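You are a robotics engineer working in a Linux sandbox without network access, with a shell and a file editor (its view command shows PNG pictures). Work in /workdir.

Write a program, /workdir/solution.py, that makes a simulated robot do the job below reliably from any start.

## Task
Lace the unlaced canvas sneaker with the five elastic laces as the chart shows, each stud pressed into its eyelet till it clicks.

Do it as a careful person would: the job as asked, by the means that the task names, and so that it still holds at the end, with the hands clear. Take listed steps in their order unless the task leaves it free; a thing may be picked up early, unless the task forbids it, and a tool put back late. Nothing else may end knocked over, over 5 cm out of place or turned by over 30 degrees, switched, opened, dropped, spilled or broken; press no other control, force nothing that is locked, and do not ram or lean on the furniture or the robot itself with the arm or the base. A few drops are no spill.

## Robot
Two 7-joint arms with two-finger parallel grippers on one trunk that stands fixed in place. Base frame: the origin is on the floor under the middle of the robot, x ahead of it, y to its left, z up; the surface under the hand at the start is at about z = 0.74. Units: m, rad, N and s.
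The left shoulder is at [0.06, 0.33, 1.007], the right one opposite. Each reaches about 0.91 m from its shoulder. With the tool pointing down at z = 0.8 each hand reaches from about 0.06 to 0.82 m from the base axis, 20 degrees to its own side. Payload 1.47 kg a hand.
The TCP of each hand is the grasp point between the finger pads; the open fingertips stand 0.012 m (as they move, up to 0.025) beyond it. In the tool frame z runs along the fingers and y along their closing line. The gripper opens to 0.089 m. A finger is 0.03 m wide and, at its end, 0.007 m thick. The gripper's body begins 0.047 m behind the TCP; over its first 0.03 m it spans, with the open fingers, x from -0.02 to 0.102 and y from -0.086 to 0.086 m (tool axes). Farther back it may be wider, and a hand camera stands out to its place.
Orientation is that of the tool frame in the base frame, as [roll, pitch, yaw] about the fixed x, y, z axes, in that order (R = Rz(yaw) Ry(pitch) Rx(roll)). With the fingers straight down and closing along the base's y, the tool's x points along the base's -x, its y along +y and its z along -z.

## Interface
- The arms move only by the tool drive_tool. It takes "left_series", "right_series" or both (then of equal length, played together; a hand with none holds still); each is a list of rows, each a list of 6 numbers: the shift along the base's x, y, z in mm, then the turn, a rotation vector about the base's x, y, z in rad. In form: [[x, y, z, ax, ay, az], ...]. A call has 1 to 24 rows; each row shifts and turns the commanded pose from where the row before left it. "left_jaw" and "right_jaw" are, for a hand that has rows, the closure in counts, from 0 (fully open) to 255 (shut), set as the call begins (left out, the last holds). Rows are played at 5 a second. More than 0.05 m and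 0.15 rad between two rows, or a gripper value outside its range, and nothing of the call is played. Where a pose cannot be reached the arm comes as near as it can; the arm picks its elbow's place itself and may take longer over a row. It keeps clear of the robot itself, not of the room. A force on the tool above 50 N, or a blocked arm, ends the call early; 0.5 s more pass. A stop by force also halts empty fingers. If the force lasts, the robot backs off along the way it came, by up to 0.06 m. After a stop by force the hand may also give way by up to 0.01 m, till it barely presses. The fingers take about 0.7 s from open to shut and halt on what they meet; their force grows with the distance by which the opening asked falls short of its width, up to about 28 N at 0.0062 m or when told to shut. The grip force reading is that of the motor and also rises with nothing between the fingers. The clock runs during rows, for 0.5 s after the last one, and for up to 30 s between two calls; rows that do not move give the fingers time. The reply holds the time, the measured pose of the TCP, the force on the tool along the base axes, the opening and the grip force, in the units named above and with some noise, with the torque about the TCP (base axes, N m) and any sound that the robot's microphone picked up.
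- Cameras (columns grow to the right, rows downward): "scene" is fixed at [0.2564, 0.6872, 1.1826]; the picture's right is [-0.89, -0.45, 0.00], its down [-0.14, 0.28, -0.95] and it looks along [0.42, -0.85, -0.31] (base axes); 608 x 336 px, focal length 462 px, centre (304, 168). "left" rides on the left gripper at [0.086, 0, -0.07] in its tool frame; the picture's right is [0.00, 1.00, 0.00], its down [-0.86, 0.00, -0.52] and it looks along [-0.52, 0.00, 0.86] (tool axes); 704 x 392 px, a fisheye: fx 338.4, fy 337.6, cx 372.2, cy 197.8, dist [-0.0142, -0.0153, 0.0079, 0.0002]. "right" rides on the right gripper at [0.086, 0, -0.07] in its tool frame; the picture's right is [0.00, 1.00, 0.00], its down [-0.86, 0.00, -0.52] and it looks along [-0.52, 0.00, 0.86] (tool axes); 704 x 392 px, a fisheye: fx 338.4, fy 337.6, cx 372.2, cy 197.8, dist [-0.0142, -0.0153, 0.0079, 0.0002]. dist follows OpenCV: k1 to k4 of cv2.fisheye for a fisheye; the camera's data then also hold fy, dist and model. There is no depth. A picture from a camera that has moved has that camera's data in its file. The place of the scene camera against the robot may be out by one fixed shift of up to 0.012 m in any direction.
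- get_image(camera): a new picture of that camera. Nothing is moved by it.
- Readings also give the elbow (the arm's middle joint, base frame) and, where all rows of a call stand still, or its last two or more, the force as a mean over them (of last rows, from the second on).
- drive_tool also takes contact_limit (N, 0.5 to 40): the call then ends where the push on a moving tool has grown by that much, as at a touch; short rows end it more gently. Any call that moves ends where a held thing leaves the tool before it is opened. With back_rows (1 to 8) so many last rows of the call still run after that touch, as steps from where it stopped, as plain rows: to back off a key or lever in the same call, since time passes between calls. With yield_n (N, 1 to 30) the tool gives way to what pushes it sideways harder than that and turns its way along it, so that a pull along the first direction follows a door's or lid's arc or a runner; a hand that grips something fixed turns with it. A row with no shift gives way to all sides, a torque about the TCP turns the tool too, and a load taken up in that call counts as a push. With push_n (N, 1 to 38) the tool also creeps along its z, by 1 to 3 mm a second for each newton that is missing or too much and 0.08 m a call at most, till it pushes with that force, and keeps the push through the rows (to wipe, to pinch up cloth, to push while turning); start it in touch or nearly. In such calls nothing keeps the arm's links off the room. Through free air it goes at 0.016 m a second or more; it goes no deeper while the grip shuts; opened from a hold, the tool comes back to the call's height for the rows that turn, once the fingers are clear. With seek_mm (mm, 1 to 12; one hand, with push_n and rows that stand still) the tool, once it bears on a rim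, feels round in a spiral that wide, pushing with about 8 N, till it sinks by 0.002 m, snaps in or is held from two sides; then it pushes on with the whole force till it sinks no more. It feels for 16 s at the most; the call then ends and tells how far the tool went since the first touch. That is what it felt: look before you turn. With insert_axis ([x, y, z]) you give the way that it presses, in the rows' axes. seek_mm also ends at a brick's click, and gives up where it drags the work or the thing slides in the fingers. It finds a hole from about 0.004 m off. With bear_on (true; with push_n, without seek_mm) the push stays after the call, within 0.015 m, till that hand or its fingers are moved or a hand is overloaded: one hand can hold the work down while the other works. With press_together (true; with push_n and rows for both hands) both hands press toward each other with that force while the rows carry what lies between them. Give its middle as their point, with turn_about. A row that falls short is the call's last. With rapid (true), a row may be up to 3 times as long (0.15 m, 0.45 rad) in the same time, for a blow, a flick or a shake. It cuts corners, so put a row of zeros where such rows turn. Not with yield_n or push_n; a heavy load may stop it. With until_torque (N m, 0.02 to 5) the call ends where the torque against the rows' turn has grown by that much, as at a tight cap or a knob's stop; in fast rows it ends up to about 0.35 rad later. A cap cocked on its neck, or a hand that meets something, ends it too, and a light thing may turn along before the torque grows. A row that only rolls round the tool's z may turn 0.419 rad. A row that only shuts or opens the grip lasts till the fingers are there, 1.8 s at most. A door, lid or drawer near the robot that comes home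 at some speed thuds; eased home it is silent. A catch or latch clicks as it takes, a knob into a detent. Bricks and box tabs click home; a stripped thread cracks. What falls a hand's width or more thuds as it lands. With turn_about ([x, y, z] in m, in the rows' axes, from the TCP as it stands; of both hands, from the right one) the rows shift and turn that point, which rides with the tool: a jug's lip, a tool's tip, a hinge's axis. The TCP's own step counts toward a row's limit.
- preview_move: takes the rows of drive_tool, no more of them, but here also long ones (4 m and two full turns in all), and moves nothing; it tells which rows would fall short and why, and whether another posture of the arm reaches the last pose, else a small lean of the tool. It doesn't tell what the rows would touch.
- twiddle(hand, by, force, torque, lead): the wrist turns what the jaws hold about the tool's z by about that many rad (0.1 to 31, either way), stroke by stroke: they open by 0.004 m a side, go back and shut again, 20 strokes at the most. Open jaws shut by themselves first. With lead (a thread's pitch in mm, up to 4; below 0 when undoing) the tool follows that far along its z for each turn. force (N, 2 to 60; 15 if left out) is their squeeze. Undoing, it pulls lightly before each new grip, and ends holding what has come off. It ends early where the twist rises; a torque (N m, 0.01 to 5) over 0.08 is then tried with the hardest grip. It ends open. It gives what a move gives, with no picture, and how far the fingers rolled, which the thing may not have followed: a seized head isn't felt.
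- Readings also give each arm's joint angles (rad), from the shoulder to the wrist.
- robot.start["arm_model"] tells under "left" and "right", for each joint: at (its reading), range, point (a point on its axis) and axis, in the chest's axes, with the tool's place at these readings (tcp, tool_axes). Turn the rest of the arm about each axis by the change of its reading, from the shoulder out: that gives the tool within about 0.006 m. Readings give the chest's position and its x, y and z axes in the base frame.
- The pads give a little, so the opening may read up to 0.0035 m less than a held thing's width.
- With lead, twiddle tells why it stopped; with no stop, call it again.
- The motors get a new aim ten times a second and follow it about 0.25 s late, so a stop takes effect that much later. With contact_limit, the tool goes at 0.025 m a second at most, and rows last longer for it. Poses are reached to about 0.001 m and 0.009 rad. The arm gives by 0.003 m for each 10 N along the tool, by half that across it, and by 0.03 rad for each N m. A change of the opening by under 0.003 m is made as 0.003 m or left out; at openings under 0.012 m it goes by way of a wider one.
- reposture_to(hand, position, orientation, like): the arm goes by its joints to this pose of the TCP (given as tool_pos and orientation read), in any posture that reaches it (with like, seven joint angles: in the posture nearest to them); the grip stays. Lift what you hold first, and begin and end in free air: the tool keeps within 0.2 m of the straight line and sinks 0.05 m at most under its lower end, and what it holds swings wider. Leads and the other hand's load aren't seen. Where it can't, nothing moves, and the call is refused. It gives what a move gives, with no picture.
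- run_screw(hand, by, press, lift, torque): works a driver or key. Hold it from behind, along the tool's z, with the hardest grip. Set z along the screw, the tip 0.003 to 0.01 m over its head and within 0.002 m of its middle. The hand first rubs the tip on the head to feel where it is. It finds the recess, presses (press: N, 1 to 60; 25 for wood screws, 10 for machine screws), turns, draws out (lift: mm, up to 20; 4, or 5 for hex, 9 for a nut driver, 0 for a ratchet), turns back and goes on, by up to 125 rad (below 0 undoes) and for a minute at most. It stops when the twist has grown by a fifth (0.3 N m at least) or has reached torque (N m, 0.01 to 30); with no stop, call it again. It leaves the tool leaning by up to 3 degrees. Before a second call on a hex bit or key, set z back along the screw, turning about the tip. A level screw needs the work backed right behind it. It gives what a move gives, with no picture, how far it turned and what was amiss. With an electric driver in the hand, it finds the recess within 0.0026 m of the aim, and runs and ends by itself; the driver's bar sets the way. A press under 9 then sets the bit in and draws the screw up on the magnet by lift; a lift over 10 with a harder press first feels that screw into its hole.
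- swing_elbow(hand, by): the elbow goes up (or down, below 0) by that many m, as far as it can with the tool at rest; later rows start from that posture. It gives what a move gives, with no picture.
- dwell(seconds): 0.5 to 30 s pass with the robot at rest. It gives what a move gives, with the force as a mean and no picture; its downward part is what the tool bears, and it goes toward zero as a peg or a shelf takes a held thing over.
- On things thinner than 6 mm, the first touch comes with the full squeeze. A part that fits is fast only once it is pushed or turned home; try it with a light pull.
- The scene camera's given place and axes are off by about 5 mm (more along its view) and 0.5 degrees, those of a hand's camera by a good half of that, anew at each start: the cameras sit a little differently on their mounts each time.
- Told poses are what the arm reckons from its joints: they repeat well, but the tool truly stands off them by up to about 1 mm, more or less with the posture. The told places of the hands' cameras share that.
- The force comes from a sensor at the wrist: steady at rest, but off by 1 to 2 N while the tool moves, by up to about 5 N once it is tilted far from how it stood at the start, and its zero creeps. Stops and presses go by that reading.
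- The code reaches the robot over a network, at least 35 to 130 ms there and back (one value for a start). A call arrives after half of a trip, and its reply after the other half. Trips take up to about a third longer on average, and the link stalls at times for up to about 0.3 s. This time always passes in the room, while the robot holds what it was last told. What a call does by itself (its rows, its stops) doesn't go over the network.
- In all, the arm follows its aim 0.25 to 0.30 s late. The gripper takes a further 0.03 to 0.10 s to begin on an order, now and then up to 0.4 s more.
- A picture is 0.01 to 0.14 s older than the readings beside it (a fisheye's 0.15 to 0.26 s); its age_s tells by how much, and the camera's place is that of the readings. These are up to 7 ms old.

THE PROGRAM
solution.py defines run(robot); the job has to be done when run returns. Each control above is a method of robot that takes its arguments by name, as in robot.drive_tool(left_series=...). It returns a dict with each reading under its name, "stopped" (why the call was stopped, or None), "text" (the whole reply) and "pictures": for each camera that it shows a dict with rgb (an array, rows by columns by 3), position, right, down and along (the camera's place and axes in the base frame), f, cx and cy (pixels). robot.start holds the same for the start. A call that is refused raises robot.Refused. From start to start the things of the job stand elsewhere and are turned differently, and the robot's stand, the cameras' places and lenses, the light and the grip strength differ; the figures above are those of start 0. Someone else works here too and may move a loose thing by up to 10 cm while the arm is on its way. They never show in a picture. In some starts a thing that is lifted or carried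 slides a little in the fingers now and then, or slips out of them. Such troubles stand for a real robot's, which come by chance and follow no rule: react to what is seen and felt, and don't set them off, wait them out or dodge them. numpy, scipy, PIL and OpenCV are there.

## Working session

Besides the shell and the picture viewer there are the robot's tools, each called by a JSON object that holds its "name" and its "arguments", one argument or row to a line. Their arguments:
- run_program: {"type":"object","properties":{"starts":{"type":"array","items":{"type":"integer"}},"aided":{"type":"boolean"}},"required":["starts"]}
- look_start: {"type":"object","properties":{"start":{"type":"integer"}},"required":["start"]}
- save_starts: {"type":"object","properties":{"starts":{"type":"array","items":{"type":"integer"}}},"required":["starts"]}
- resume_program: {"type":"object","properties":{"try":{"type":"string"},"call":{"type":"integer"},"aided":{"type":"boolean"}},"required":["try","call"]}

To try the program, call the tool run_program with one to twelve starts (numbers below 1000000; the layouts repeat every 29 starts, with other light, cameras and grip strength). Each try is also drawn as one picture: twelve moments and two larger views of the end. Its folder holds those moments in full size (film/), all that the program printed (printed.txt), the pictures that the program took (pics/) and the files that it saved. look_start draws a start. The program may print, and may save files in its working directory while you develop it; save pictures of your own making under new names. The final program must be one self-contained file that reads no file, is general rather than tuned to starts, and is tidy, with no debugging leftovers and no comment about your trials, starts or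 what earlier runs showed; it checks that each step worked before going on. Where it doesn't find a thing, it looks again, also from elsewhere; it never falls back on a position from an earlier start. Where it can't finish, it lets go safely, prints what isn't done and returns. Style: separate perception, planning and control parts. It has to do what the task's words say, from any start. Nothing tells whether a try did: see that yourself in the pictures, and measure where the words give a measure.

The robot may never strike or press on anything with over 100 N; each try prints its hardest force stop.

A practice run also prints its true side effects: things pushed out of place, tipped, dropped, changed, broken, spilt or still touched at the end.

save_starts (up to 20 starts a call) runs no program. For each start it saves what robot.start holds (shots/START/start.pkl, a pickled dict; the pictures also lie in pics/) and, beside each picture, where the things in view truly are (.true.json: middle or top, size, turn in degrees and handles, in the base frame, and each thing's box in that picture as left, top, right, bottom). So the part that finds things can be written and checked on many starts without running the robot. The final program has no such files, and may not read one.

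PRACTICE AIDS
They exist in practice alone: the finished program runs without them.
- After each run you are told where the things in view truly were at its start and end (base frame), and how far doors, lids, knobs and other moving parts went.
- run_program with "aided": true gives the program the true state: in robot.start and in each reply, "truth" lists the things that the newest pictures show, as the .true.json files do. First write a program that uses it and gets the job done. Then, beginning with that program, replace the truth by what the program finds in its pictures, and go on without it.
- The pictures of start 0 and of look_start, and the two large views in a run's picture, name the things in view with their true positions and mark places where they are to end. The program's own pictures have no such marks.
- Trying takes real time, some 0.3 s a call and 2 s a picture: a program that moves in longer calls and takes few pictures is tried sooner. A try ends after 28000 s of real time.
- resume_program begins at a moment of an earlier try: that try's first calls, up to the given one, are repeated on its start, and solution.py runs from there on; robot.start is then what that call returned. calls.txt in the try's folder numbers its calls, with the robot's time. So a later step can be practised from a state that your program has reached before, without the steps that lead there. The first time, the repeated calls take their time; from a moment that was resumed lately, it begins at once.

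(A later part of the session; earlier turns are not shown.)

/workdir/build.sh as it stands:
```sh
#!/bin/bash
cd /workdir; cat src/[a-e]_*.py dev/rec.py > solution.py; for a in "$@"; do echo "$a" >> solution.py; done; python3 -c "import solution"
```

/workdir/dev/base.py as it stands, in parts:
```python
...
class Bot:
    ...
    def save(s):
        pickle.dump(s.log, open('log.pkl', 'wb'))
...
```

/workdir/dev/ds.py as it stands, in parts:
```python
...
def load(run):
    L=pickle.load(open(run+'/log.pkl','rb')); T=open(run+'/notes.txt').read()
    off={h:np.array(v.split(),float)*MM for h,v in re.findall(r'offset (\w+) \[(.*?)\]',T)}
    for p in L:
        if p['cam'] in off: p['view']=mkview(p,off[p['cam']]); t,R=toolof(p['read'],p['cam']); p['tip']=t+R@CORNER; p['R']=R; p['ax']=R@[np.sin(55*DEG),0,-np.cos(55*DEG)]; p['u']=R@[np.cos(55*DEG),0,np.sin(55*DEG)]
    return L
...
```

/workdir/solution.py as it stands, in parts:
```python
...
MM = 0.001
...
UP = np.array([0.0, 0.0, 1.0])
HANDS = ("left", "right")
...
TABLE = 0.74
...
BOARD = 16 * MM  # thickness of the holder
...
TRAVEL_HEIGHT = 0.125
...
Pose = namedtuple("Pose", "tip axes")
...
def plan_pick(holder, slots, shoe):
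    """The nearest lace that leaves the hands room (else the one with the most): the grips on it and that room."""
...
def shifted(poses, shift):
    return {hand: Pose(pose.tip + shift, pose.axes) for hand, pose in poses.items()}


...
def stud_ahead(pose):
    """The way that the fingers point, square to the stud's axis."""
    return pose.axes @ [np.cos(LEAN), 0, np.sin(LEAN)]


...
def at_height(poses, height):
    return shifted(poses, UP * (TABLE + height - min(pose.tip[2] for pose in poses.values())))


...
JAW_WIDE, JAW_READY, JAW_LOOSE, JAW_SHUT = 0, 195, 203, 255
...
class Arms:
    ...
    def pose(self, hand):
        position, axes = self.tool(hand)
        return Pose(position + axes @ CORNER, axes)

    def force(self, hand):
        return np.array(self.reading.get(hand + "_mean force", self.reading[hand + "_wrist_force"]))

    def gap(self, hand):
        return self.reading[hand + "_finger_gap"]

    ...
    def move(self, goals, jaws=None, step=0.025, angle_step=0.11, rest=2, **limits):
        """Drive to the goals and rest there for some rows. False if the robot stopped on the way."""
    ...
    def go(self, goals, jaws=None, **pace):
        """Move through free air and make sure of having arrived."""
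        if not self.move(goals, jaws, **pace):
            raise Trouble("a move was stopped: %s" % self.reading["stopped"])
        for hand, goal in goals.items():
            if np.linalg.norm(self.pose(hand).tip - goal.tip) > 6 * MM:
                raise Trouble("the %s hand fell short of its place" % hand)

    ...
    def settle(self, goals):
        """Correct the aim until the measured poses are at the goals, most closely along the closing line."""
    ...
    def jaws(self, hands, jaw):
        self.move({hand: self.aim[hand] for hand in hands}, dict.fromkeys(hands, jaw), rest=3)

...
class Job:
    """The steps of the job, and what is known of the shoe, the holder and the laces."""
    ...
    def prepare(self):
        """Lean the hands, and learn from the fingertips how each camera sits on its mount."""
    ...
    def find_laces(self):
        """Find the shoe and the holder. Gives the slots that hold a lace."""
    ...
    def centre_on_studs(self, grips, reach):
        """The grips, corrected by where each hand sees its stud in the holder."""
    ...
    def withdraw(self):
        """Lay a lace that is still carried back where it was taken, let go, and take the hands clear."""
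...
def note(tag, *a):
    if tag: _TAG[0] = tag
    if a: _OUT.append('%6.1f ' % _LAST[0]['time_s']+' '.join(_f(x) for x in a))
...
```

```bash
cd /workdir && cp dev/solution_v36.py solution.py && grep -v '   pic' runs/031_start650001/notes.txt | cut -c1-210 | head -150
```

```text
  14.3 offset left [-0.34 -2.90 2.12] 0.81
  14.3 offset right [1.54 1.39 -1.57] 0.87
  20.0 shoe (0.6440 -0.0720 -9.0) 0.94
  20.0 holder (0.6800 0.1180 9.0) 0.90 [0 1 2 3 4]
  20.0 pick room 11.85
  25.7 rest left [-3.40 -3.00 0.00] 0.83 tip [-0.25 0.07 106.28]
  30.3 rest left [-4.00 -2.90 0.00] 0.93 tip [-0.35 0.07 21.78]
  30.3 rest right [-3.40 -2.20 0.00] 0.96 tip [-0.43 -0.32 22.17]
  32.6 rest left [0.20 0.10 0.00] 0.95 tip [0.05 0.07 0.28]
  32.6 rest right [-0.10 -0.30 0.00] 0.98 tip [-0.13 -0.32 -0.03]
  32.6 grip err [[0.25 0.15 -0.14] [-0.04 0.02 -0.01]]
  33.9    call 22 [stopped in row 2 (right hand): the force on the tool passed its limit at 50 N (the readings are from after the stop); the commanded pose is now the measured one]
  33.9 gaps [0.0111 0.0000]
  37.2 TROUBLE the fingers have no hold of a stud
  46.4 shoe (0.6440 -0.0720 -9.0) 0.94
  46.4 holder (0.6800 0.1220 12.0) 0.91 [0 1 2 3 4]
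  46.4 pick room 11.68
  51.9 rest left [-1.70 -2.10 0.00] 0.81 tip [-0.37 0.18 106.36]
  56.4 rest left [-2.00 -2.10 0.00] 0.93 tip [0.13 0.18 21.86]
  56.4 rest right [-1.60 -0.60 0.00] 0.97 tip [0.17 0.20 21.60]
  58.7 rest left [-0.10 -0.10 0.00] 0.95 tip [0.23 0.88 -0.34]
  58.7 rest right [-0.20 -0.10 0.00] 0.98 tip [-0.03 0.02 0.30]
  60.2 grip err [[0.02 -0.13 0.62] [0.43 -0.09 -0.07]]
  61.9 gaps [0.0111 0.0111]
  68.8 shoe (0.6460 -0.0720 -9.0) 0.90
  71.9 fit left (0.6466 -0.0718 -9.9) 6 4 held -0.10 0.62 0.0111 4
  71.9 fit right (0.6459 -0.0712 -9.8) 6 4 held 0.20 0.45 0.0111 8
  78.0 touch left 10.35 2.45 [-0.31 -0.13 0.07]
  79.7 set left 9.24 7.35 [-0.58 -0.38 0.15] 0
  81.3 set left 8.37 10.51 [0.17 0.15 -0.05] 0
  87.5 touch right 10.53 2.45 [0.31 0.18 -0.01]
  88.9 set right 9.38 5.82 [0.02 0.61 0.10] 0
  90.6 set right 8.00 10.59 [-0.09 0.99 0.17] 0
  95.9 standing left [0.38 0.80 -0.16] 0.71
 100.9 press left 14.37 3.35 [-0.30 0.09]
 102.6 press left 13.84 8.46 [1.32 -0.13]
 104.2 press left 13.68 12.62 [-0.17 0.07]
 105.7 press left 12.96 15.86 [-1.16 0.05]
 106.9 press left 12.64 17.67 [-0.49 -0.02]
 108.3    call 73 [heard: snap]
 108.3 press left 9.49 17.17 [-1.54 0.11]
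 108.3 snap 1 None
 110.4 standing right [0.09 -0.49 -0.09] 0.69
 115.4 press right 12.12 -0.10 [-0.61 0.02]
 117.3 press right 11.02 7.52 [0.88 0.07]
 118.7 press right 10.29 12.15 [-0.72 0.17]
 120.2    call 81 [heard: snap]
 120.2 press right 6.47 11.95 [-0.75 -0.08]
 120.2 snap 1 None
 130.1 shoe (0.6440 -0.0720 -9.0) 0.98
 130.1 holder (0.6800 0.1200 12.0) 0.83 [1 2 3 4]
 130.1 pick room 11.68
 135.6 rest left [-1.20 -1.20 0.00] 0.83 tip [-0.31 0.32 106.36]
 140.2 rest left [-1.50 -0.80 0.00] 0.93 tip [-0.53 -0.34 21.78]
 140.2 rest right [-2.80 -0.10 0.00] 0.96 tip [-0.45 -0.01 21.81]
 142.6 rest left [-0.10 0.10 0.00] 0.94 tip [-0.23 0.26 -0.12]
 142.6 rest right [-0.30 0.10 0.00] 0.98 tip [-0.24 0.46 -0.29]
 142.6 grip err [[-0.19 0.13 -0.07] [-0.17 -0.35 0.26]]
 144.4 gaps [0.0111 0.0000]
 147.3 TROUBLE the fingers have no hold of a stud
 156.6 shoe (0.6440 -0.0720 -9.0) 0.98
 156.6 holder (0.6840 0.1240 15.0) 0.81 [1 2 3 4]
 156.6 pick room 10.13
 161.5 rest left [-3.20 -2.20 0.00] 0.77 tip [-0.67 -0.96 106.01]
 166.1 rest left [-3.40 -2.30 0.00] 0.86 tip [-0.14 0.00 21.98]
 166.1 rest right [-3.50 1.00 0.00] 0.97 tip [-0.41 0.41 22.38]
 168.4 rest left [-0.30 0.00 0.00] 0.91 tip [-0.46 -0.10 0.38]
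 168.4 rest right [-0.20 -0.20 0.00] 0.98 tip [-0.01 -0.19 -0.12]
 168.4 grip err [[0.34 0.19 -0.18] [0.01 0.06 0.22]]
 170.3 gaps [0.0115 0.0111]
 171.3    call 117 [stopped in row 3 (right hand): the held thing left the tool; the commanded pose is now the measured one]
 174.8 TROUBLE the fingers have no hold of a stud
 183.1 shoe (0.6440 -0.0720 -9.0) 0.97
 183.1 holder (0.6820 0.1260 18.0) 0.80 [1 2 3 4]
 183.1 pick room 10.37
 187.8 rest left [-0.30 -1.40 0.00] 0.82 tip [0.42 -0.22 106.28]
 192.3 rest left [-0.50 -1.60 0.00] 0.90 tip [0.02 -0.32 22.18]
 192.3 rest right [-1.20 1.30 0.00] 0.96 tip [0.04 0.15 21.96]
 194.7 rest left [-0.20 0.00 0.00] 0.90 tip [0.72 0.18 0.48]
 194.7 rest right [-0.30 0.00 0.00] 0.97 tip [0.45 -0.39 -0.34]
 196.2 grip err [[-0.25 0.09 0.55] [-0.11 -0.33 0.43]]
 198.0 gaps [0.0115 0.0000]
 200.9 TROUBLE the fingers have no hold of a stud
 209.2 shoe (0.6440 -0.0720 -9.0) 0.97
 209.2 holder (0.6820 0.1260 18.0) 0.79 [1 2 3 4]
 209.2 pick room 10.37
 214.3 rest left [-0.20 -1.20 0.00] 0.81 tip [0.12 -0.77 106.26]
 218.8 rest left [-0.50 -1.60 0.00] 0.92 tip [0.31 -0.21 21.74]
 218.8 rest right [-1.20 0.20 0.00] 0.97 tip [-0.07 -0.32 22.46]
 221.2 rest left [0.00 0.00 0.00] 0.92 tip [0.41 -0.11 0.04]
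 221.2 rest right [0.00 0.10 0.00] 0.97 tip [0.34 -0.37 0.26]
 225.2 grip err [[0.12 -0.38 0.10] [-0.14 -0.58 -0.13]]
 226.8 gaps [0.0111 0.0111]
 233.8 shoe (0.6460 -0.0720 -9.0) 0.89
 237.1 fit left (0.6463 -0.0722 -9.8) 5 3 held -0.30 0.73 0.0111 3
 237.1 fit right (0.6443 -0.0711 -9.9) 6 3 held 0.50 0.59 0.0111 8
 243.2 touch left 10.76 2.46 [-0.33 0.05 0.05]
 244.8 set left 9.68 7.85 [-0.33 -0.01 0.06] 0
 246.3 set left 8.58 11.69 [-0.22 -0.09 0.05] 0
 253.7 touch right 9.94 4.60 [0.01 -0.04 -0.01]
 255.2 set right 9.81 7.44 [0.09 0.01 -0.01] 0
 256.6 set right 7.90 9.78 [0.54 0.29 -0.02] 0
 262.6 standing left [-0.02 0.80 -0.09] 0.79
 267.6 press left 14.39 4.03 [-0.21 -0.24]
 269.3 press left 14.29 9.46 [-0.11 -0.34]
 270.7 press left 14.08 13.29 [0.51 -0.30]
 272.1 press left 13.73 15.07 [-1.09 -0.35]
 273.6 press left 13.42 17.23 [-1.06 -0.22]
 275.0 press left 12.49 19.73 [-2.20 -0.13]
 276.5    call 191 [heard: snap]
 276.5 press left 9.53 17.33 [0.56 0.31]
 276.5 snap 1 None
 278.5 standing right [0.49 -0.10 -0.08] 0.75
 283.6 press right 12.62 0.06 [-0.17 0.40]
 285.2 press right 11.85 9.14 [-0.01 0.44]
 286.7 press right 11.43 11.95 [0.02 0.29]
 288.1 press right 10.06 15.22 [-1.92 0.14]
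 289.4    call 200 [heard: snap]
 289.4 press right 6.91 13.87 [-0.28 0.11]
 289.4 snap 1 None
 298.7 shoe (0.6440 -0.0720 -9.0) 0.98
 298.7 holder (0.6800 0.1220 18.0) 0.71 [2 3 4]
 298.7 pick room 11.43
 303.7 rest left [2.90 2.50 0.00] 0.81 tip [-0.01 0.15 105.68]
 308.2 rest left [2.60 2.60 0.00] 0.90 tip [-0.36 -0.07 22.08]
 308.2 rest right [0.70 5.30 0.00] 0.98 tip [0.01 -0.02 22.28]
 310.6 rest left [-0.10 0.00 0.00] 0.92 tip [0.04 0.03 0.48]
 310.6 rest right [0.00 -0.10 0.00] 0.98 tip [0.01 -0.22 -0.02]
 310.6 grip err [[0.41 -0.15 -0.26] [-0.03 0.11 -0.02]]
 312.5 gaps [0.0115 0.0111]
 319.6 shoe (0.6460 -0.0720 -12.0) 0.93
 322.8 fit left (0.6459 -0.0721 -9.5) 4 2 held 0.20 0.88 0.0115 4
 322.8 fit right (0.6441 -0.0713 -9.6) 3 2 held 0.50 0.49 0.0111 8
 328.9 touch left 10.76 2.16 [0.39 -0.25 -0.04]
 330.5 set left 9.01 6.69 [0.03 -0.48 0.05] 0
 332.1 set left 7.73 11.31 [0.03 -0.28 0.03] 0
 339.6 touch right 10.16 4.40 [0.27 0.35 0.02]
 341.1 set right 9.72 7.12 [0.43 0.47 0.02] 0
 342.5 set right 8.29 10.76 [0.76 0.35 -0.05] 0
 347.8 standing left [0.30 0.00 -0.05] 0.74
 352.9 press left 14.10 2.83 [-0.16 0.15]
 354.5 press left 13.96 10.10 [0.33 0.02]
 356.0 press left 13.64 12.28 [-0.04 0.23]
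 357.4 press left 12.79 15.42 [-0.60 0.12]
 358.9    call 249 [heard: snap]
 358.9 press left 9.11 14.67 [-1.10 0.07]
 358.9 snap 1 None
 360.7 standing right [0.80 0.39 -0.04] 0.76
 365.8 press right 12.48 -0.12 [-0.43 -0.11]
 367.6 press right 11.61 8.75 [-0.13 -0.03]
```

```bash
cd /workdir && python - <<'E'
from PIL import Image, ImageDraw
d="runs/030_start650001/pics/"
names=[("021_left","022_right","025_left","026_right"),("047_left","048_right","051_left","052_right"),("252_left","253_right","255_left","256_right"),("291_left","292_right","294_left","295_right")]
W,H=340,300
out=Image.new("RGB",(W*4,H*4))
for r,row in enumerate(names):
    for c,n in enumerate(row):
        im=Image.open(d+n+".png").convert("RGB").crop((372-85,240,372+85,390)).resize((W,H),Image.LANCZOS)
        ImageDraw.Draw(im).text((4,4),n,fill=(255,255,0))
        out.paste(im,(c*W,r*H))
out.save("dev/z.png")
E
```

```text
(no output)
```

View /workdir/dev/z.png

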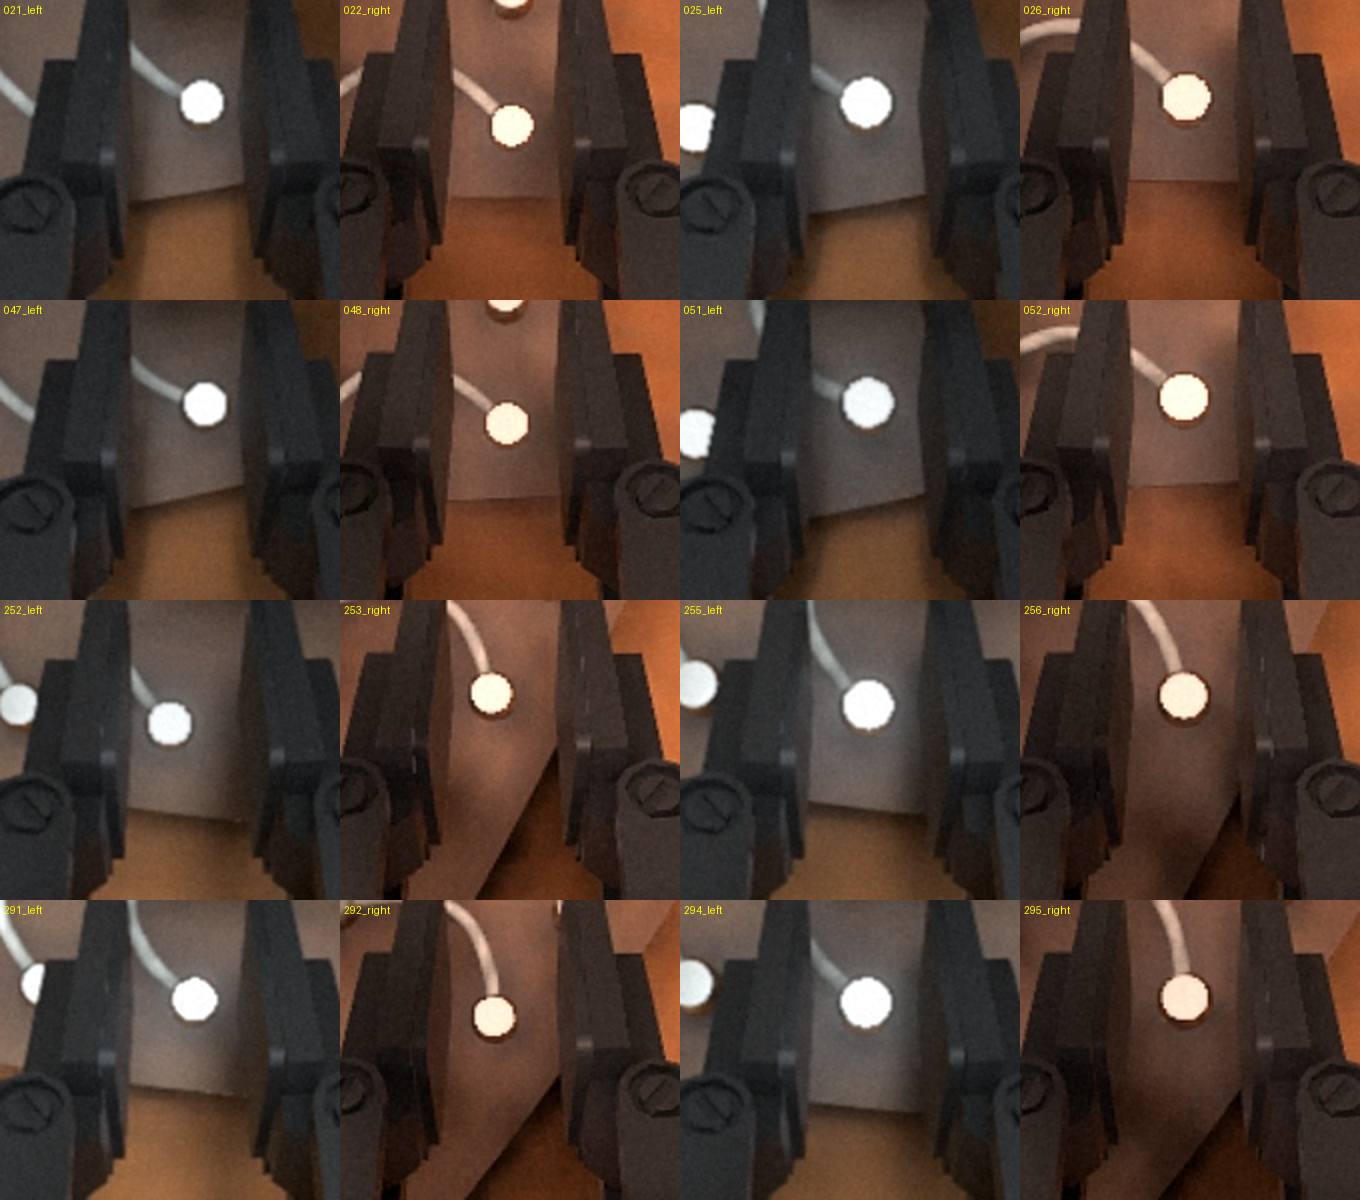

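```bash
cd /workdir && grep -c TROUBLE runs/0*/notes.txt | grep -v ':0' ; grep -h TROUBLE runs/031*/notes.txt; python - <<'E'
import glob,re,pickle,numpy as np
for d in sorted(glob.glob('runs/02[45]_*')+glob.glob('runs/031*')):
    try: L=open(d+'/notes.txt').read().splitlines()
    except: continue
    H={'left':[],'right':[]};T={'left':[],'right':[]};off={};held={'left':[],'right':[]};gaps=[]
    for l in L:
        p=l.split()
        if len(p)>4 and p[1]=='press' and 6<float(p[4])<11 and float(p[3])>10.5: H[p[2]].append(float(p[3]))
        if len(p)>4 and p[1]=='touch': T[p[2]].append(float(p[3]))
        if len(p)>4 and p[1]=='offset': off[p[2]]=' '.join(p[3:6])
        if len(p)>4 and p[1]=='fit': held[p[2]].append(float(p[p.index('held')+1]))
    log=pickle.load(open(d+'/log.pkl','rb'))
    g={h:np.median([e['read'][h+'_grasp_force'] for e in log if 0.009<e['read'][h+'_finger_gap']<0.0135]) for h in H}
    m=lambda v: np.median(v) if len(v) else np.nan
    print(d[5:], 'press L %.1f R %.1f'%(m(H['left']),m(H['right'])),'touch L %.1f R %.1f'%(m(T['left']),m(T['right'])),'held L %.1f R %.1f'%(m(held['left']),m(held['right'])),'grip %.0f %.0f'%(g['left'],g['right']),off.get('right'))
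E
```

```text
runs/023_start104/notes.txt:3
runs/023_start111/notes.txt:4
runs/023_start112/notes.txt:4
runs/024_start119/notes.txt:3
runs/026_start112/notes.txt:3
runs/026_start114/notes.txt:7
runs/026_start130/notes.txt:7
runs/027_start112/notes.txt:5
runs/027_start113/notes.txt:5
runs/027_start130/notes.txt:5
runs/031_start650001/notes.txt:5
  37.2 TROUBLE the fingers have no hold of a stud
 147.3 TROUBLE the fingers have no hold of a stud
 174.8 TROUBLE the fingers have no hold of a stud
 200.9 TROUBLE the fingers have no hold of a stud
 398.0 TROUBLE the fingers have no hold of a stud
024_start111 press L 14.5 R 15.5 touch L 11.2 R 11.0 held L -0.3 R -0.2 grip 28 28 [0.81 0.04 1.53]
024_start112 press L 15.5 R 14.2 touch L 11.2 R 10.9 held L -0.3 R -0.3 grip 28 28 [0.94 1.69 -3.80]
024_start113 press L 15.8 R 15.5 touch L 11.2 R 11.1 held L 0.0 R -0.1 grip 28 28 [0.80 -0.22 0.66]
024_start114 press L 15.0 R 15.1 touch L 10.7 R 11.0 held L 0.1 R 0.0 grip 28 28 [1.12 1.73 -4.34]
024_start115 press L 14.8 R 14.6 touch L 11.3 R 10.1 held L -0.1 R -0.2 grip 28 28 [1.68 -2.96 -0.09]
024_start116 press L 14.5 R 14.9 touch L 11.1 R 9.8 held L 0.6 R -0.1 grip 27 27 [-2.62 0.18 1.47]
024_start117 press L 14.8 R 15.6 touch L 11.5 R 10.4 held L -0.1 R -0.3 grip 27 27 [-2.43 -0.26 2.42]
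024_start118 press L 14.3 R 18.6 touch L 10.9 R 11.9 held L -0.3 R 0.0 grip 28 28 [2.34 -1.94 -1.36]
024_start119 press L 15.0 R 13.8 touch L 10.7 R 10.9 held L 0.1 R 0.1 grip 28 28 [-1.13 1.88 4.82]
024_start120 press L 15.0 R 14.8 touch L 10.4 R 10.8 held L -0.4 R 0.2 grip 28 28 [-2.98 0.55 -0.82]
024_start121 press L 15.3 R 12.2 touch L 11.0 R 10.6 held L -0.1 R 0.1 grip 28 28 [-4.20 -0.08 1.12]
024_start122 press L 15.3 R 15.4 touch L 11.0 R 11.2 held L 0.4 R 0.3 grip 28 28 [-2.22 2.58 4.94]
025_start119 press L 15.1 R 13.1 touch L 10.8 R 10.2 held L 0.0 R -0.4 grip 28 28 [-1.30 1.89 5.17]
025_start123 press L 16.1 R 14.1 touch L 11.2 R 10.7 held L 0.5 R 0.0 grip 28 28 [0.61 -1.08 -1.53]
025_start124 press L 15.0 R 14.5 touch L 9.7 R 10.5 held L -0.4 R 0.0 grip 27 27 [1.26 2.94 1.25]
025_start125 press L 13.5 R 14.8 touch L 9.8 R 11.0 held L -0.2 R -0.2 grip 28 28 [1.53 1.07 -0.41]
025_start126 press L 17.3 R 15.5 touch L 11.4 R 11.5 held L 0.0 R 0.0 grip 28 28 [-1.81 0.05 1.35]
025_start127 press L 14.4 R 14.3 touch L 10.9 R 10.0 held L 0.0 R 0.3 grip 28 28 [-2.57 1.23 -0.31]
025_start128 press L 14.4 R 15.4 touch L 10.4 R 11.2 held L 0.2 R 0.3 grip 28 28 [1.36 0.74 -4.53]
025_start129 press L 15.3 R 14.5 touch L 11.4 R 11.1 held L -0.3 R -0.4 grip 28 28 [-1.58 -0.06 -0.67]
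025_start130 press L 13.9 R 15.3 touch L 10.6 R 10.8 held L -0.5 R 0.4 grip 28 28 [-8.37 2.19 7.28]
025_start131 press L 14.1 R 14.6 touch L 10.4 R 9.9 held L -0.3 R -0.1 grip 28 28 [1.91 0.69 1.57]
025_start132 press L 15.0 R 12.8 touch L 11.0 R 10.6 held L 0.0 R 0.0 grip 28 28 [-5.92 1.49 9.21]
025_start133 press L 14.5 R 14.6 touch L 10.8 R 10.3 held L 0.1 R -0.1 grip 28 28 [-2.94 1.07 4.93]
031_start650001 press L 14.0 R 11.6 touch L 10.8 R 10.3 held L -0.3 R 0.5 grip 28 28 [1.54 1.39 -1.57]
```

```bash
cd /workdir && for d in runs/028_* runs/029_* runs/030_*; do echo -n "$(basename $d | cut -c10-):$(grep -c reposture $d/calls.txt) "; done; echo; cat final.sh; grep -n "note(" src/e_job.py | head -40; sed -n '/def take_lace/,/def sight_eyelets/p' src/e_job.py; ls dev/grip.py && head -40 dev/grip.py
```

```text
134:14 135:14 136:14 137:14 138:14 139:14 140:14 141:14 142:14 143:14 144:14 145:14 146:14 147:14 148:14 149:14 150:14 151:18 152:14 153:14 154:14 155:14 156:14 157:14 131313:14 158:14 159:14 160:14 161:14 162:14 20417:14 404040:14 5003:14 650001:20 77781:14 987654:14 
#!/bin/bash
cd /workdir; cat src/[a-e]_*.py | grep -vE '^\s*note\(' > solution.py; python3 -c "import solution"; awk 'length>120{print "long:", FILENAME, FNR}' solution.py; python3 -m pyflakes solution.py 2>/dev/null; wc -l solution.py
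33:                note(None, 'TROUBLE', __import__('sys').exc_info()[1])
47:                note('calib')
50:                note(None, 'offset', hand, arms.camera_offset[hand] / MM, score)
63:            note('survey')
66:            note(None, 'shoe', shoe, score)
75:            note(None, 'holder', holder, score, slots)
87:            note(None, 'rest', hand, (found - top) / MM, score, 'tip', (self.arms.pose(hand).tip - grip.tip) / MM)
97:        note(None, 'pick room', room / MM)
101:        note('holder')
104:        note('hover')
107:        note('down')
110:        note(None, 'grip err', [(arms.pose(hand).tip - grips[hand].tip) @ grips[hand].axes / MM for hand in HANDS])
112:        note(None, 'gaps', [arms.gap(hand) for hand in HANDS])
130:            note('sight')
133:            note(None, 'shoe', shoe, score)
150:            note('above')
159:            note(None, 'fit', hand, shoe, len(seen[hand]), len(closer), 'held', off / MM, score, arms.gap(hand), landmarks)
181:            note(None, 'touch', hand, touch / MM, force, (arms.pose(hand).tip - place.tip - axis * touch) / MM)
184:                note(None, 'set', hand, height / MM, force, (arms.pose(hand).tip - place.tip - axis * height) / MM, arms.clicks - clicks)
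209:            note(None, 'press', hand, height / MM, force, (arms.pose(hand).tip - place.tip - axis * height) @ np.c_[stud_ahead(place), place.axes[:, 1]] / MM)
212:        note(None, 'snap', arms.clicks - clicks, arms.reading["stopped"])
220:            note('set')
222:            note(None, 'standing', hand, (found - head) / MM, score)
247:            note(None, 'final', [len(seated_studs(view, self.shoe, EYELETS)) for view in views])
274:        note(None, 'GAVE UP', trouble)
    def take_lace(self):
        """Lift a lace out of the holder, a stud in each hand."""
        arms, slots = self.arms, self.find_laces()
        grips, room = plan_pick(self.holder, slots, self.shoe)
        note(None, 'pick room', room / MM)
        if room < -2 * MM:
            raise Trouble("the hands cannot get at any lace")
        arms.go(at_height(grips, TRAVEL_HEIGHT), dict.fromkeys(HANDS, JAW_READY))
        note('holder')
        self.centre_on_studs({"left": grips["left"]}, 8 * MM)
        arms.go(shifted(grips, UP * 22 * MM), contact_limit=8)
        note('hover')
        grips = self.centre_on_studs(grips, 8 * MM)
        arms.go(grips, step=6 * MM, rest=3)
        note('down')
        grips = self.centre_on_studs(grips, 2 * MM)
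        arms.settle(grips)
        note(None, 'grip err', [(arms.pose(hand).tip - grips[hand].tip) @ grips[hand].axes / MM for hand in HANDS])
        arms.jaws(HANDS, JAW_SHUT)
        note(None, 'gaps', [arms.gap(hand) for hand in HANDS])
        if arms.hold_studs():
            arms.move(shifted(arms.aim, UP * 15 * MM), step=4 * MM, rest=1)
        if not arms.hold_studs():
            arms.move(grips, contact_limit=6)
            arms.jaws(HANDS, JAW_READY)
            raise Trouble("the fingers have no hold of a stud")
        self.taken_at = grips
        arms.rise()

    def sight_eyelets(self, keys):
dev/grip.py
from geo import *
L=pickle.load(open('/workdir/runs/005_start28/log.pkl','rb'))
out=[]
for i,ax in ((20,0),(23,1)):
    p=L[i]; t,R=tool(p,'right'); S=3
    u,z=np.meshgrid(np.arange(-130,130,1/S),np.arange(-230,40,1/S)); P=np.zeros(u.shape+(3,)); P[...,ax]=u; P[...,2]=z
    uv=proj(p,t+P.reshape(-1,3)@R.T/1000).reshape(u.shape+(2,)).astype(np.float32)
    im=cv2.remap((255*(p['rgb'][:,:,::-1]/255.)**0.6).astype(np.uint8),uv[...,0],uv[...,1],cv2.INTER_CUBIC)
    for a in range(-120,130,20):
        cv2.line(im,((a+130)*S,0),((a+130)*S,im.shape[0]),(0,200,0),1); cv2.putText(im,str(a),((a+130)*S,12),0,0.45,(0,255,255))
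    for a in range(-220,40,20):
        cv2.line(im,(0,(a+230)*S),(im.shape[1],(a+230)*S),(0,200,0),1); cv2.putText(im,str(a),(0,(a+230)*S),0,0.45,(0,255,255))
    out.append(im)
cv2.imwrite('z.png',np.hstack(out))
```

```bash
cd /workdir && cat > dev/e15.py <<'E'


def _run(robot):
    job = Job(robot); arms = job.arms
    job.prepare()
    slots = job.find_laces()
    grips, room = plan_pick(job.holder, slots, job.shoe)
    arms.go(at_height(grips, TRAVEL_HEIGHT), dict.fromkeys(HANDS, JAW_READY))
    arms.go(shifted(grips, UP * 22 * MM), contact_limit=8)
    grips = job.centre_on_studs(grips, 8 * MM)
    arms.go(grips, step=6 * MM, rest=3)
    grips = job.centre_on_studs(grips, 2 * MM)
    arms.settle(grips)
    for hand in HANDS:
        zero = arms.force(hand)
        for k in range(1, 9):
            arms.move({hand: Pose(grips[hand].tip - UP * k * MM, grips[hand].axes)}, rest=3)
            f = arms.force(hand) - zero
            note(None, 'X feel', hand, (arms.pose(hand).tip[2] - TABLE - BOARD) / MM, f)
            if f[2] > 6:
                break
        arms.move({hand: grips[hand]})
    for hand in ("right", "left"):
        for high in (0, 1.5):
            for ahead in (4, 2, 0, -1, -2):
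                arms.go(grips, step=6 * MM, rest=3)
                grips = job.centre_on_studs(grips, 8 * MM)
                g = dict(grips)
                g[hand] = Pose(g[hand].tip + stud_ahead(g[hand]) * ahead * MM + UP * high * MM, g[hand].axes)
                arms.go(g, rest=3); arms.settle(g)
                e = arms.pose(hand).tip - grips[hand].tip
                z = {h: arms.force(h) for h in HANDS}
                arms.jaws(HANDS, JAW_SHUT)
                note(None, 'X grip', hand, 'ahead', e @ stud_ahead(g[hand]) / MM, 'high', e[2] / MM, [arms.gap(h) for h in HANDS], arms.force(hand) - z[hand], arms.reading['stopped'])
                arms.jaws(HANDS, JAW_READY)
    job.withdraw()
E
./build.sh && cat dev/e15.py >> solution.py && python -c "import solution"
```

```text
(no output)
```

{"name": "run_program", "arguments": {
  "starts": [650001,151,134]
}}

```text
start 650001: the program ran to its end; ended at 226 s after 183 calls; force stops 0; side effects: none; picture: runs/032_start650001/film.png
truly, at the start (base frame, m): elastic lace middle [0.614, 0.106, 0.758]; lace stud middle [0.6, 0.13, 0.757], turned -80.0 degrees; lace stud middle [0.609, 0.079, 0.757], turned -80.0 degrees; elastic lace middle [0.648, 0.112, 0.758]; lace stud middle [0.633, 0.136, 0.757], turned -80.0 degrees; lace stud middle [0.642, 0.085, 0.757], turned -80.0 degrees; elastic lace middle [0.681, 0.118, 0.758]; lace stud middle [0.667, 0.142, 0.757], turned -80.0 degrees; lace stud middle [0.676, 0.091, 0.757], turned -80.0 degrees; elastic lace middle [0.714, 0.124, 0.758]; lace stud middle [0.7, 0.148, 0.757], turned -80.0 degrees; lace stud middle [0.709, 0.097, 0.757], turned -80.0 degrees; elastic lace middle [0.748, 0.13, 0.758]; lace stud middle [0.734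, 0.154, 0.757], turned -80.0 degrees; lace stud middle [0.743, 0.103, 0.757], turned -80.0 degrees; lace holder middle [0.678, 0.118, 0.748], turned -80.0 degrees
truly, at the end (base frame, m): elastic lace middle [0.622, 0.108, 0.758]; lace stud middle [0.606, 0.131, 0.757], turned -84.0 degrees; lace stud middle [0.618, 0.082, 0.757], turned -124.0 degrees; elastic lace middle [0.655, 0.115, 0.758]; lace stud middle [0.64, 0.138, 0.757], turned -79.0 degrees; lace stud middle [0.652, 0.088, 0.757], turned -77.0 degrees; elastic lace middle [0.688, 0.123, 0.758]; lace stud middle [0.673, 0.146, 0.757], turned -79.0 degrees; lace stud middle [0.685, 0.095, 0.757], turned -79.0 degrees; elastic lace middle [0.722, 0.13, 0.758]; lace stud middle [0.707, 0.154, 0.757], turned -81.0 degrees; lace stud middle [0.718, 0.103, 0.757], turned -82.0 degrees; elastic lace middle [0.755, 0.138, 0.758]; lace stud middle [0.739, 0.161, 0.757], turned -77.0 degrees; lace stud middle [0.751, 0.111, 0.757], turned -80.0 degrees; unlaced canvas sneaker middle [0.646, -0.07, 0.781], turned -100.0 degrees

start 151: the program ran to its end; ended at 214 s after 179 calls; force stops 0; side effects: none; picture: runs/032_start151/film.png
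truly, at the start (base frame, m): elastic lace middle [0.621, 0.087, 0.758]; lace stud middle [0.599, 0.104, 0.757], turned -58.0 degrees; lace stud middle [0.626, 0.06, 0.757], turned -58.0 degrees; elastic lace middle [0.65, 0.105, 0.758]; lace stud middle [0.627, 0.122, 0.757], turned -58.0 degrees; lace stud middle [0.655, 0.078, 0.757], turned -58.0 degrees; elastic lace middle [0.678, 0.123, 0.758]; lace stud middle [0.656, 0.14, 0.757], turned -58.0 degrees; lace stud middle [0.684, 0.096, 0.757], turned -58.0 degrees; elastic lace middle [0.707, 0.141, 0.758]; lace stud middle [0.685, 0.158, 0.757], turned -58.0 degrees; lace stud middle [0.713, 0.114, 0.757], turned -58.0 degrees; elastic lace middle [0.736, 0.16, 0.758]; lace stud middle [0.714, 0.176, 0.757], turned -58.0 degrees; lace stud middle [0.741, 0.132, 0.757], turned -58.0 degrees; unlaced canvas sneaker middle [0.678, -0.114, 0.781], turned -85.0 degrees
truly, at the end (base frame, m): elastic lace middle [0.62, 0.087, 0.758]; lace stud middle [0.598, 0.104, 0.757], turned -56.0 degrees; lace stud middle [0.626, 0.06, 0.757], turned -58.0 degrees; elastic lace middle [0.65, 0.105, 0.758]; lace stud middle [0.627, 0.122, 0.757], turned -58.0 degrees; lace stud middle [0.655, 0.078, 0.757], turned -58.0 degrees; elastic lace middle [0.678, 0.123, 0.758]; lace stud middle [0.656, 0.14, 0.757], turned -58.0 degrees; lace stud middle [0.684, 0.096, 0.757], turned -58.0 degrees; elastic lace middle [0.707, 0.141, 0.758]; lace stud middle [0.685, 0.158, 0.757], turned -58.0 degrees; lace stud middle [0.713, 0.114, 0.757], turned -58.0 degrees; elastic lace middle [0.736, 0.16, 0.758]; lace stud middle [0.714, 0.176, 0.757], turned -58.0 degrees; lace stud middle [0.741, 0.132, 0.757], turned -58.0 degrees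; unlaced canvas sneaker middle [0.678, -0.114, 0.781], turned -85.0 degrees

start 134: the program ran to its end; ended at 248 s after 199 calls; force stops 0; side effects: none; picture: runs/032_start134/film.png
truly, at the start (base frame, m): elastic lace middle [0.644, 0.095, 0.758]; lace stud middle [0.634, 0.121, 0.757], turned -90.0 degrees; lace stud middle [0.634, 0.069, 0.757], turned -90.0 degrees; elastic lace middle [0.678, 0.095, 0.758]; lace stud middle [0.668, 0.121, 0.757], turned -90.0 degrees; lace stud middle [0.668, 0.069, 0.757], turned -90.0 degrees; elastic lace middle [0.712, 0.096, 0.758]; lace stud middle [0.702, 0.07, 0.757], turned -90.0 degrees; elastic lace middle [0.746, 0.096, 0.758]; elastic lace middle [0.78, 0.096, 0.758]; unlaced canvas sneaker middle [0.689, -0.114, 0.781], turned -102.0 degrees; lace holder middle [0.709, 0.096, 0.748], turned -90.0 degrees; laced canvas sneaker middle [0.74, -0.312, 0.781], turned -94.0 degrees
truly, at the end (base frame, m): elastic lace middle [0.649, 0.099, 0.758]; lace stud middle [0.64, 0.126, 0.757], turned -96.0 degrees; lace stud middle [0.638, 0.074, 0.757], turned -106.0 degrees; elastic lace middle [0.683, 0.098, 0.758]; lace stud middle [0.674, 0.125, 0.757], turned -93.0 degrees; lace stud middle [0.672, 0.072, 0.757], turned -90.0 degrees; elastic lace middle [0.717, 0.098, 0.758]; lace stud middle [0.708, 0.124, 0.757], turned -92.0 degrees; lace stud middle [0.706, 0.072, 0.757], turned -92.0 degrees; elastic lace middle [0.751, 0.097, 0.758]; lace stud middle [0.741, 0.124, 0.757], turned -94.0 degrees; lace stud middle [0.74, 0.072, 0.757], turned -92.0 degrees; elastic lace middle [0.784, 0.097, 0.758]; lace stud middle [0.776, 0.123, 0.757], turned -90.0 degrees; lace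 stud middle [0.774, 0.071, 0.757], turned -92.0 degrees; unlaced canvas sneaker middle [0.689, -0.114, 0.781], turned -102.0 degrees
```

```bash
cd /workdir && cp dev/solution_v36.py solution.py; for d in runs/032*; do echo $d; grep -E ' X |offset|Error' $d/notes.txt | cut -c8-150; done
```

```text
runs/032_start134
offset left [-1.78 0.30 1.68] 0.81
offset right [-0.25 0.44 -2.39] 0.70
X feel left 2.22 [0.01 0.11 0.03]
X feel left 1.02 [0.03 0.01 0.30]
X feel left 1.04 [-0.24 -0.06 2.24]
X feel left 0.98 [-0.49 -0.07 4.05]
X feel left 0.98 [-1.13 0.28 5.46]
X feel left 0.90 [-1.63 0.49 6.84]
X feel right 1.87 [0.04 0.06 0.06]
X feel right 0.67 [-0.01 0.08 0.15]
X feel right 0.20 [-0.08 0.12 1.25]
X feel right 0.20 [-0.03 0.03 2.73]
X feel right 0.22 [-0.43 -0.51 4.08]
X feel right 0.32 [-0.82 -1.02 5.43]
X feel right 0.34 [-1.18 -1.50 6.79]
X grip right ahead 3.46 high -0.0161 [0.0113 0.0116] [0.14 -0.02 0.33] None
X grip right ahead 1.97 high -0.32 [0.0116 0.0116] [-0.04 -0.05 0.06] None
X grip right ahead -0.08 high -0.12 [0.0116 0.0116] [-0.02 -0.01 0.01] None
X grip right ahead -1.11 high -0.22 [0.0113 0.0116] [0.00 -0.04 0.04] None
X grip right ahead -1.64 high 0.08 [0.0116 0.0116] [0.00 -0.03 0.02] None
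X grip right ahead 3.98 high 0.58 [0.0113 0.0116] [-0.04 0.00 0.05] None
X grip right ahead 1.91 high 1.68 [0.0113 0.0116] [0.00 0.02 -0.03] None
X grip right ahead 0.18 high 1.78 [0.0116 0.0116] [0.07 -0.10 0.19] None
X grip right ahead -0.40 high 1.60 [0.0116 0.0116] [0.01 -0.05 -0.01] None
X grip right ahead -1.68 high 1.90 [0.0113 0.0000] [-1.06 -0.65 2.25] None
X grip left ahead 3.75 high 0.64 [0.0113 0.0116] [0.09 0.09 0.11] None
X grip left ahead 1.63 high -0.46 [0.0113 0.0113] [0.04 0.03 0.01] None
X grip left ahead -0.47 high 0.44 [0.0113 0.0113] [-0.02 0.01 -0.03] None
X grip left ahead -1.09 high -0.66 [0.0113 0.0113] [-0.05 0.01 0.02] None
X grip left ahead -2.21 high 0.34 [0.0113 0.0113] [-0.05 -0.04 0.03] None
X grip left ahead 3.73 high 1.54 [0.0113 0.0113] [-0.09 -0.06 0.11] None
X grip left ahead 1.82 high 1.54 [0.0113 0.0113] [-0.06 0.05 -0.04] None
X grip left ahead -0.0260 high 1.54 [0.0113 0.0113] [-0.01 -0.08 0.00] None
X grip left ahead -1.23 high 1.74 [0.0113 0.0113] [0.02 0.02 0.02] None
X grip left ahead -1.94 high 1.64 [0.0113 0.0113] [-0.01 -0.01 0.02] None
runs/032_start151
offset left [-3.36 0.42 3.16] 0.83
offset right [0.76 2.12 2.32] 0.87
X feel left 2.34 [-0.15 0.08 -0.01]
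X feel left 1.14 [-0.08 0.09 0.08]
X feel left 0.34 [-0.08 0.11 0.09]
X feel left 0.36 [0.00 0.01 2.24]
X feel left 0.27 [-0.22 0.41 4.04]
X feel left 0.31 [-0.45 0.72 5.30]
X feel left 0.31 [-0.69 0.97 6.69]
X feel right 2.20 [0.17 -0.13 -0.07]
X feel right 1.10 [-0.13 0.03 -0.19]
X feel right 0.30 [-0.29 -0.01 0.34]
X feel right 0.32 [-0.28 -0.07 2.16]
X feel right 0.22 [-0.48 -0.42 3.73]
X feel right 0.24 [-0.78 -0.85 5.08]
X feel right 0.25 [-1.06 -1.26 6.42]
X grip right ahead 3.94 high 0.20 [0.0116 0.0112] [-0.02 -0.05 0.00] None
X grip right ahead 1.68 high 0.10 [0.0116 0.0112] [0.18 -0.24 0.35] None
X grip right ahead 0.31 high -0.10 [0.0116 0.0116] [-0.04 0.02 0.00] None
X grip right ahead -1.13 high -0.30 [0.0116 0.0116] [0.01 0.05 0.01] None
X grip right ahead -1.53 high -0.40 [0.0116 0.0116] [-0.05 -0.04 0.00] None
X grip right ahead 3.73 high 1.90 [0.0116 0.0112] [-0.03 0.01 0.00] None
X grip right ahead 2.43 high 1.90 [0.0116 0.0112] [-0.02 0.03 0.02] None
X grip right ahead 0.12 high 2.00 [0.0116 0.0116] [0.01 -0.01 0.01] None
X grip right ahead -0.98 high 2.20 [0.0116 0.0112] [0.02 -0.08 0.05] None
X grip right ahead -2.03 high 2.00 [0.0116 0.0112] [-0.17 0.19 -0.11] None
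X grip left ahead 4.49 high 0.04 [0.0112 0.0116] [-0.08 0.09 -0.01] None
X grip left ahead 1.91 high 0.24 [0.0116 0.0116] [-0.01 0.07 -0.03] None
X grip left ahead -0.33 high 0.14 [0.0116 0.0116] [-0.05 0.04 -0.02] None
X grip left ahead -1.13 high -0.06 [0.0116 0.0116] [0.06 -0.06 0.04] None
X grip left ahead -2.32 high -0.06 [0.0112 0.0116] [0.02 -0.03 -0.01] None
X grip left ahead 4.47 high 1.14 [0.0112 0.0116] [0.03 -0.01 -0.02] None
X grip left ahead 2.47 high 1.14 [0.0116 0.0116] [0.00 -0.01 0.04] None
X grip left ahead 0.20 high 1.24 [0.0116 0.0116] [-0.03 0.04 -0.01] None
X grip left ahead -1.13 high 1.14 [0.0116 0.0116] [0.05 0.14 0.01] None
X grip left ahead -2.02 high 1.74 [0.0112 0.0116] [0.07 -0.05 0.14] None
runs/032_start650001
offset left [-0.33 -2.87 2.04] 0.81
offset right [1.51 1.36 -1.41] 0.87
X feel left 1.68 [0.09 0.21 0.09]
X feel left 0.68 [0.03 0.14 0.27]
X feel left -0.32 [0.08 -0.01 0.46]
X feel left -0.40 [-0.09 -0.06 2.60]
X feel left -0.40 [-0.42 0.02 4.44]
X feel left -0.38 [-0.46 0.05 4.54]
X feel left -0.38 [-0.91 0.25 6.05]
X feel right 2.28 [-0.01 -0.03 0.02]
X feel right 1.48 [-0.12 -0.08 -0.21]
X feel right 0.38 [-0.10 0.00 -0.07]
X feel right -0.72 [-0.22 0.00 0.08]
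X feel right -1.62 [-0.06 -0.10 0.10]
X feel right -2.62 [-0.01 -0.11 0.16]
X feel right -2.90 [0.16 -0.02 1.68]
X feel right -2.98 [-0.40 -0.86 4.39]
X grip right ahead 3.64 high -0.0160 [0.0111 0.0000] [1.01 0.00 2.47] None
X grip right ahead 1.91 high 0.0152 [0.0111 0.0115] [0.03 -0.03 -0.02] None
X grip right ahead -0.59 high -0.18 [0.0111 0.0111] [0.18 0.07 0.04] None
X grip right ahead -1.07 high -0.18 [0.0111 0.0000] [-1.30 0.23 1.91] None
X grip right ahead -1.99 high 0.04 [0.0111 0.0000] [-0.35 -0.03 0.64] None
X grip right ahead 3.64 high 1.74 [0.0111 0.0000] [0.81 0.08 1.84] None
X grip right ahead 2.16 high 1.18 [0.0111 0.0000] [0.07 -0.29 2.57] None
X grip right ahead -0.85 high 0.82 [0.0111 0.0000] [-1.23 -0.27 2.74] None
X grip right ahead -1.49 high 1.24 [0.0111 0.0000] [-0.88 -0.34 2.54] None
X grip right ahead -2.10 high 1.16 [0.0111 0.0000] [-0.68 -0.03 1.41] None
X grip left ahead 3.47 high -0.04 [0.0111 0.0111] [0.02 -0.01 0.04] None
X grip left ahead 1.87 high -0.24 [0.0111 0.0111] [-0.05 0.05 0.04] None
X grip left ahead 0.47 high -0.24 [0.0111 0.0111] [0.02 -0.07 -0.20] None
X grip left ahead -1.33 high 0.66 [0.0111 0.0111] [-0.06 0.05 0.03] None
X grip left ahead -1.83 high 0.46 [0.0111 0.0111] [0.04 0.01 -0.03] None
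X grip left ahead 3.97 high 1.46 [0.0111 0.0111] [0.03 0.13 0.00] None
X grip left ahead 1.97 high 1.46 [0.0111 0.0111] [-0.01 0.01 0.00] None
X grip left ahead -0.63 high 1.26 [0.0111 0.0111] [-0.04 0.00 0.01] None
X grip left ahead -1.13 high 2.36 [0.0111 0.0111] [-0.01 -0.02 0.01] None
X grip left ahead -2.43 high 2.26 [0.0000 0.0111] [-0.11 0.15 0.57] None
```

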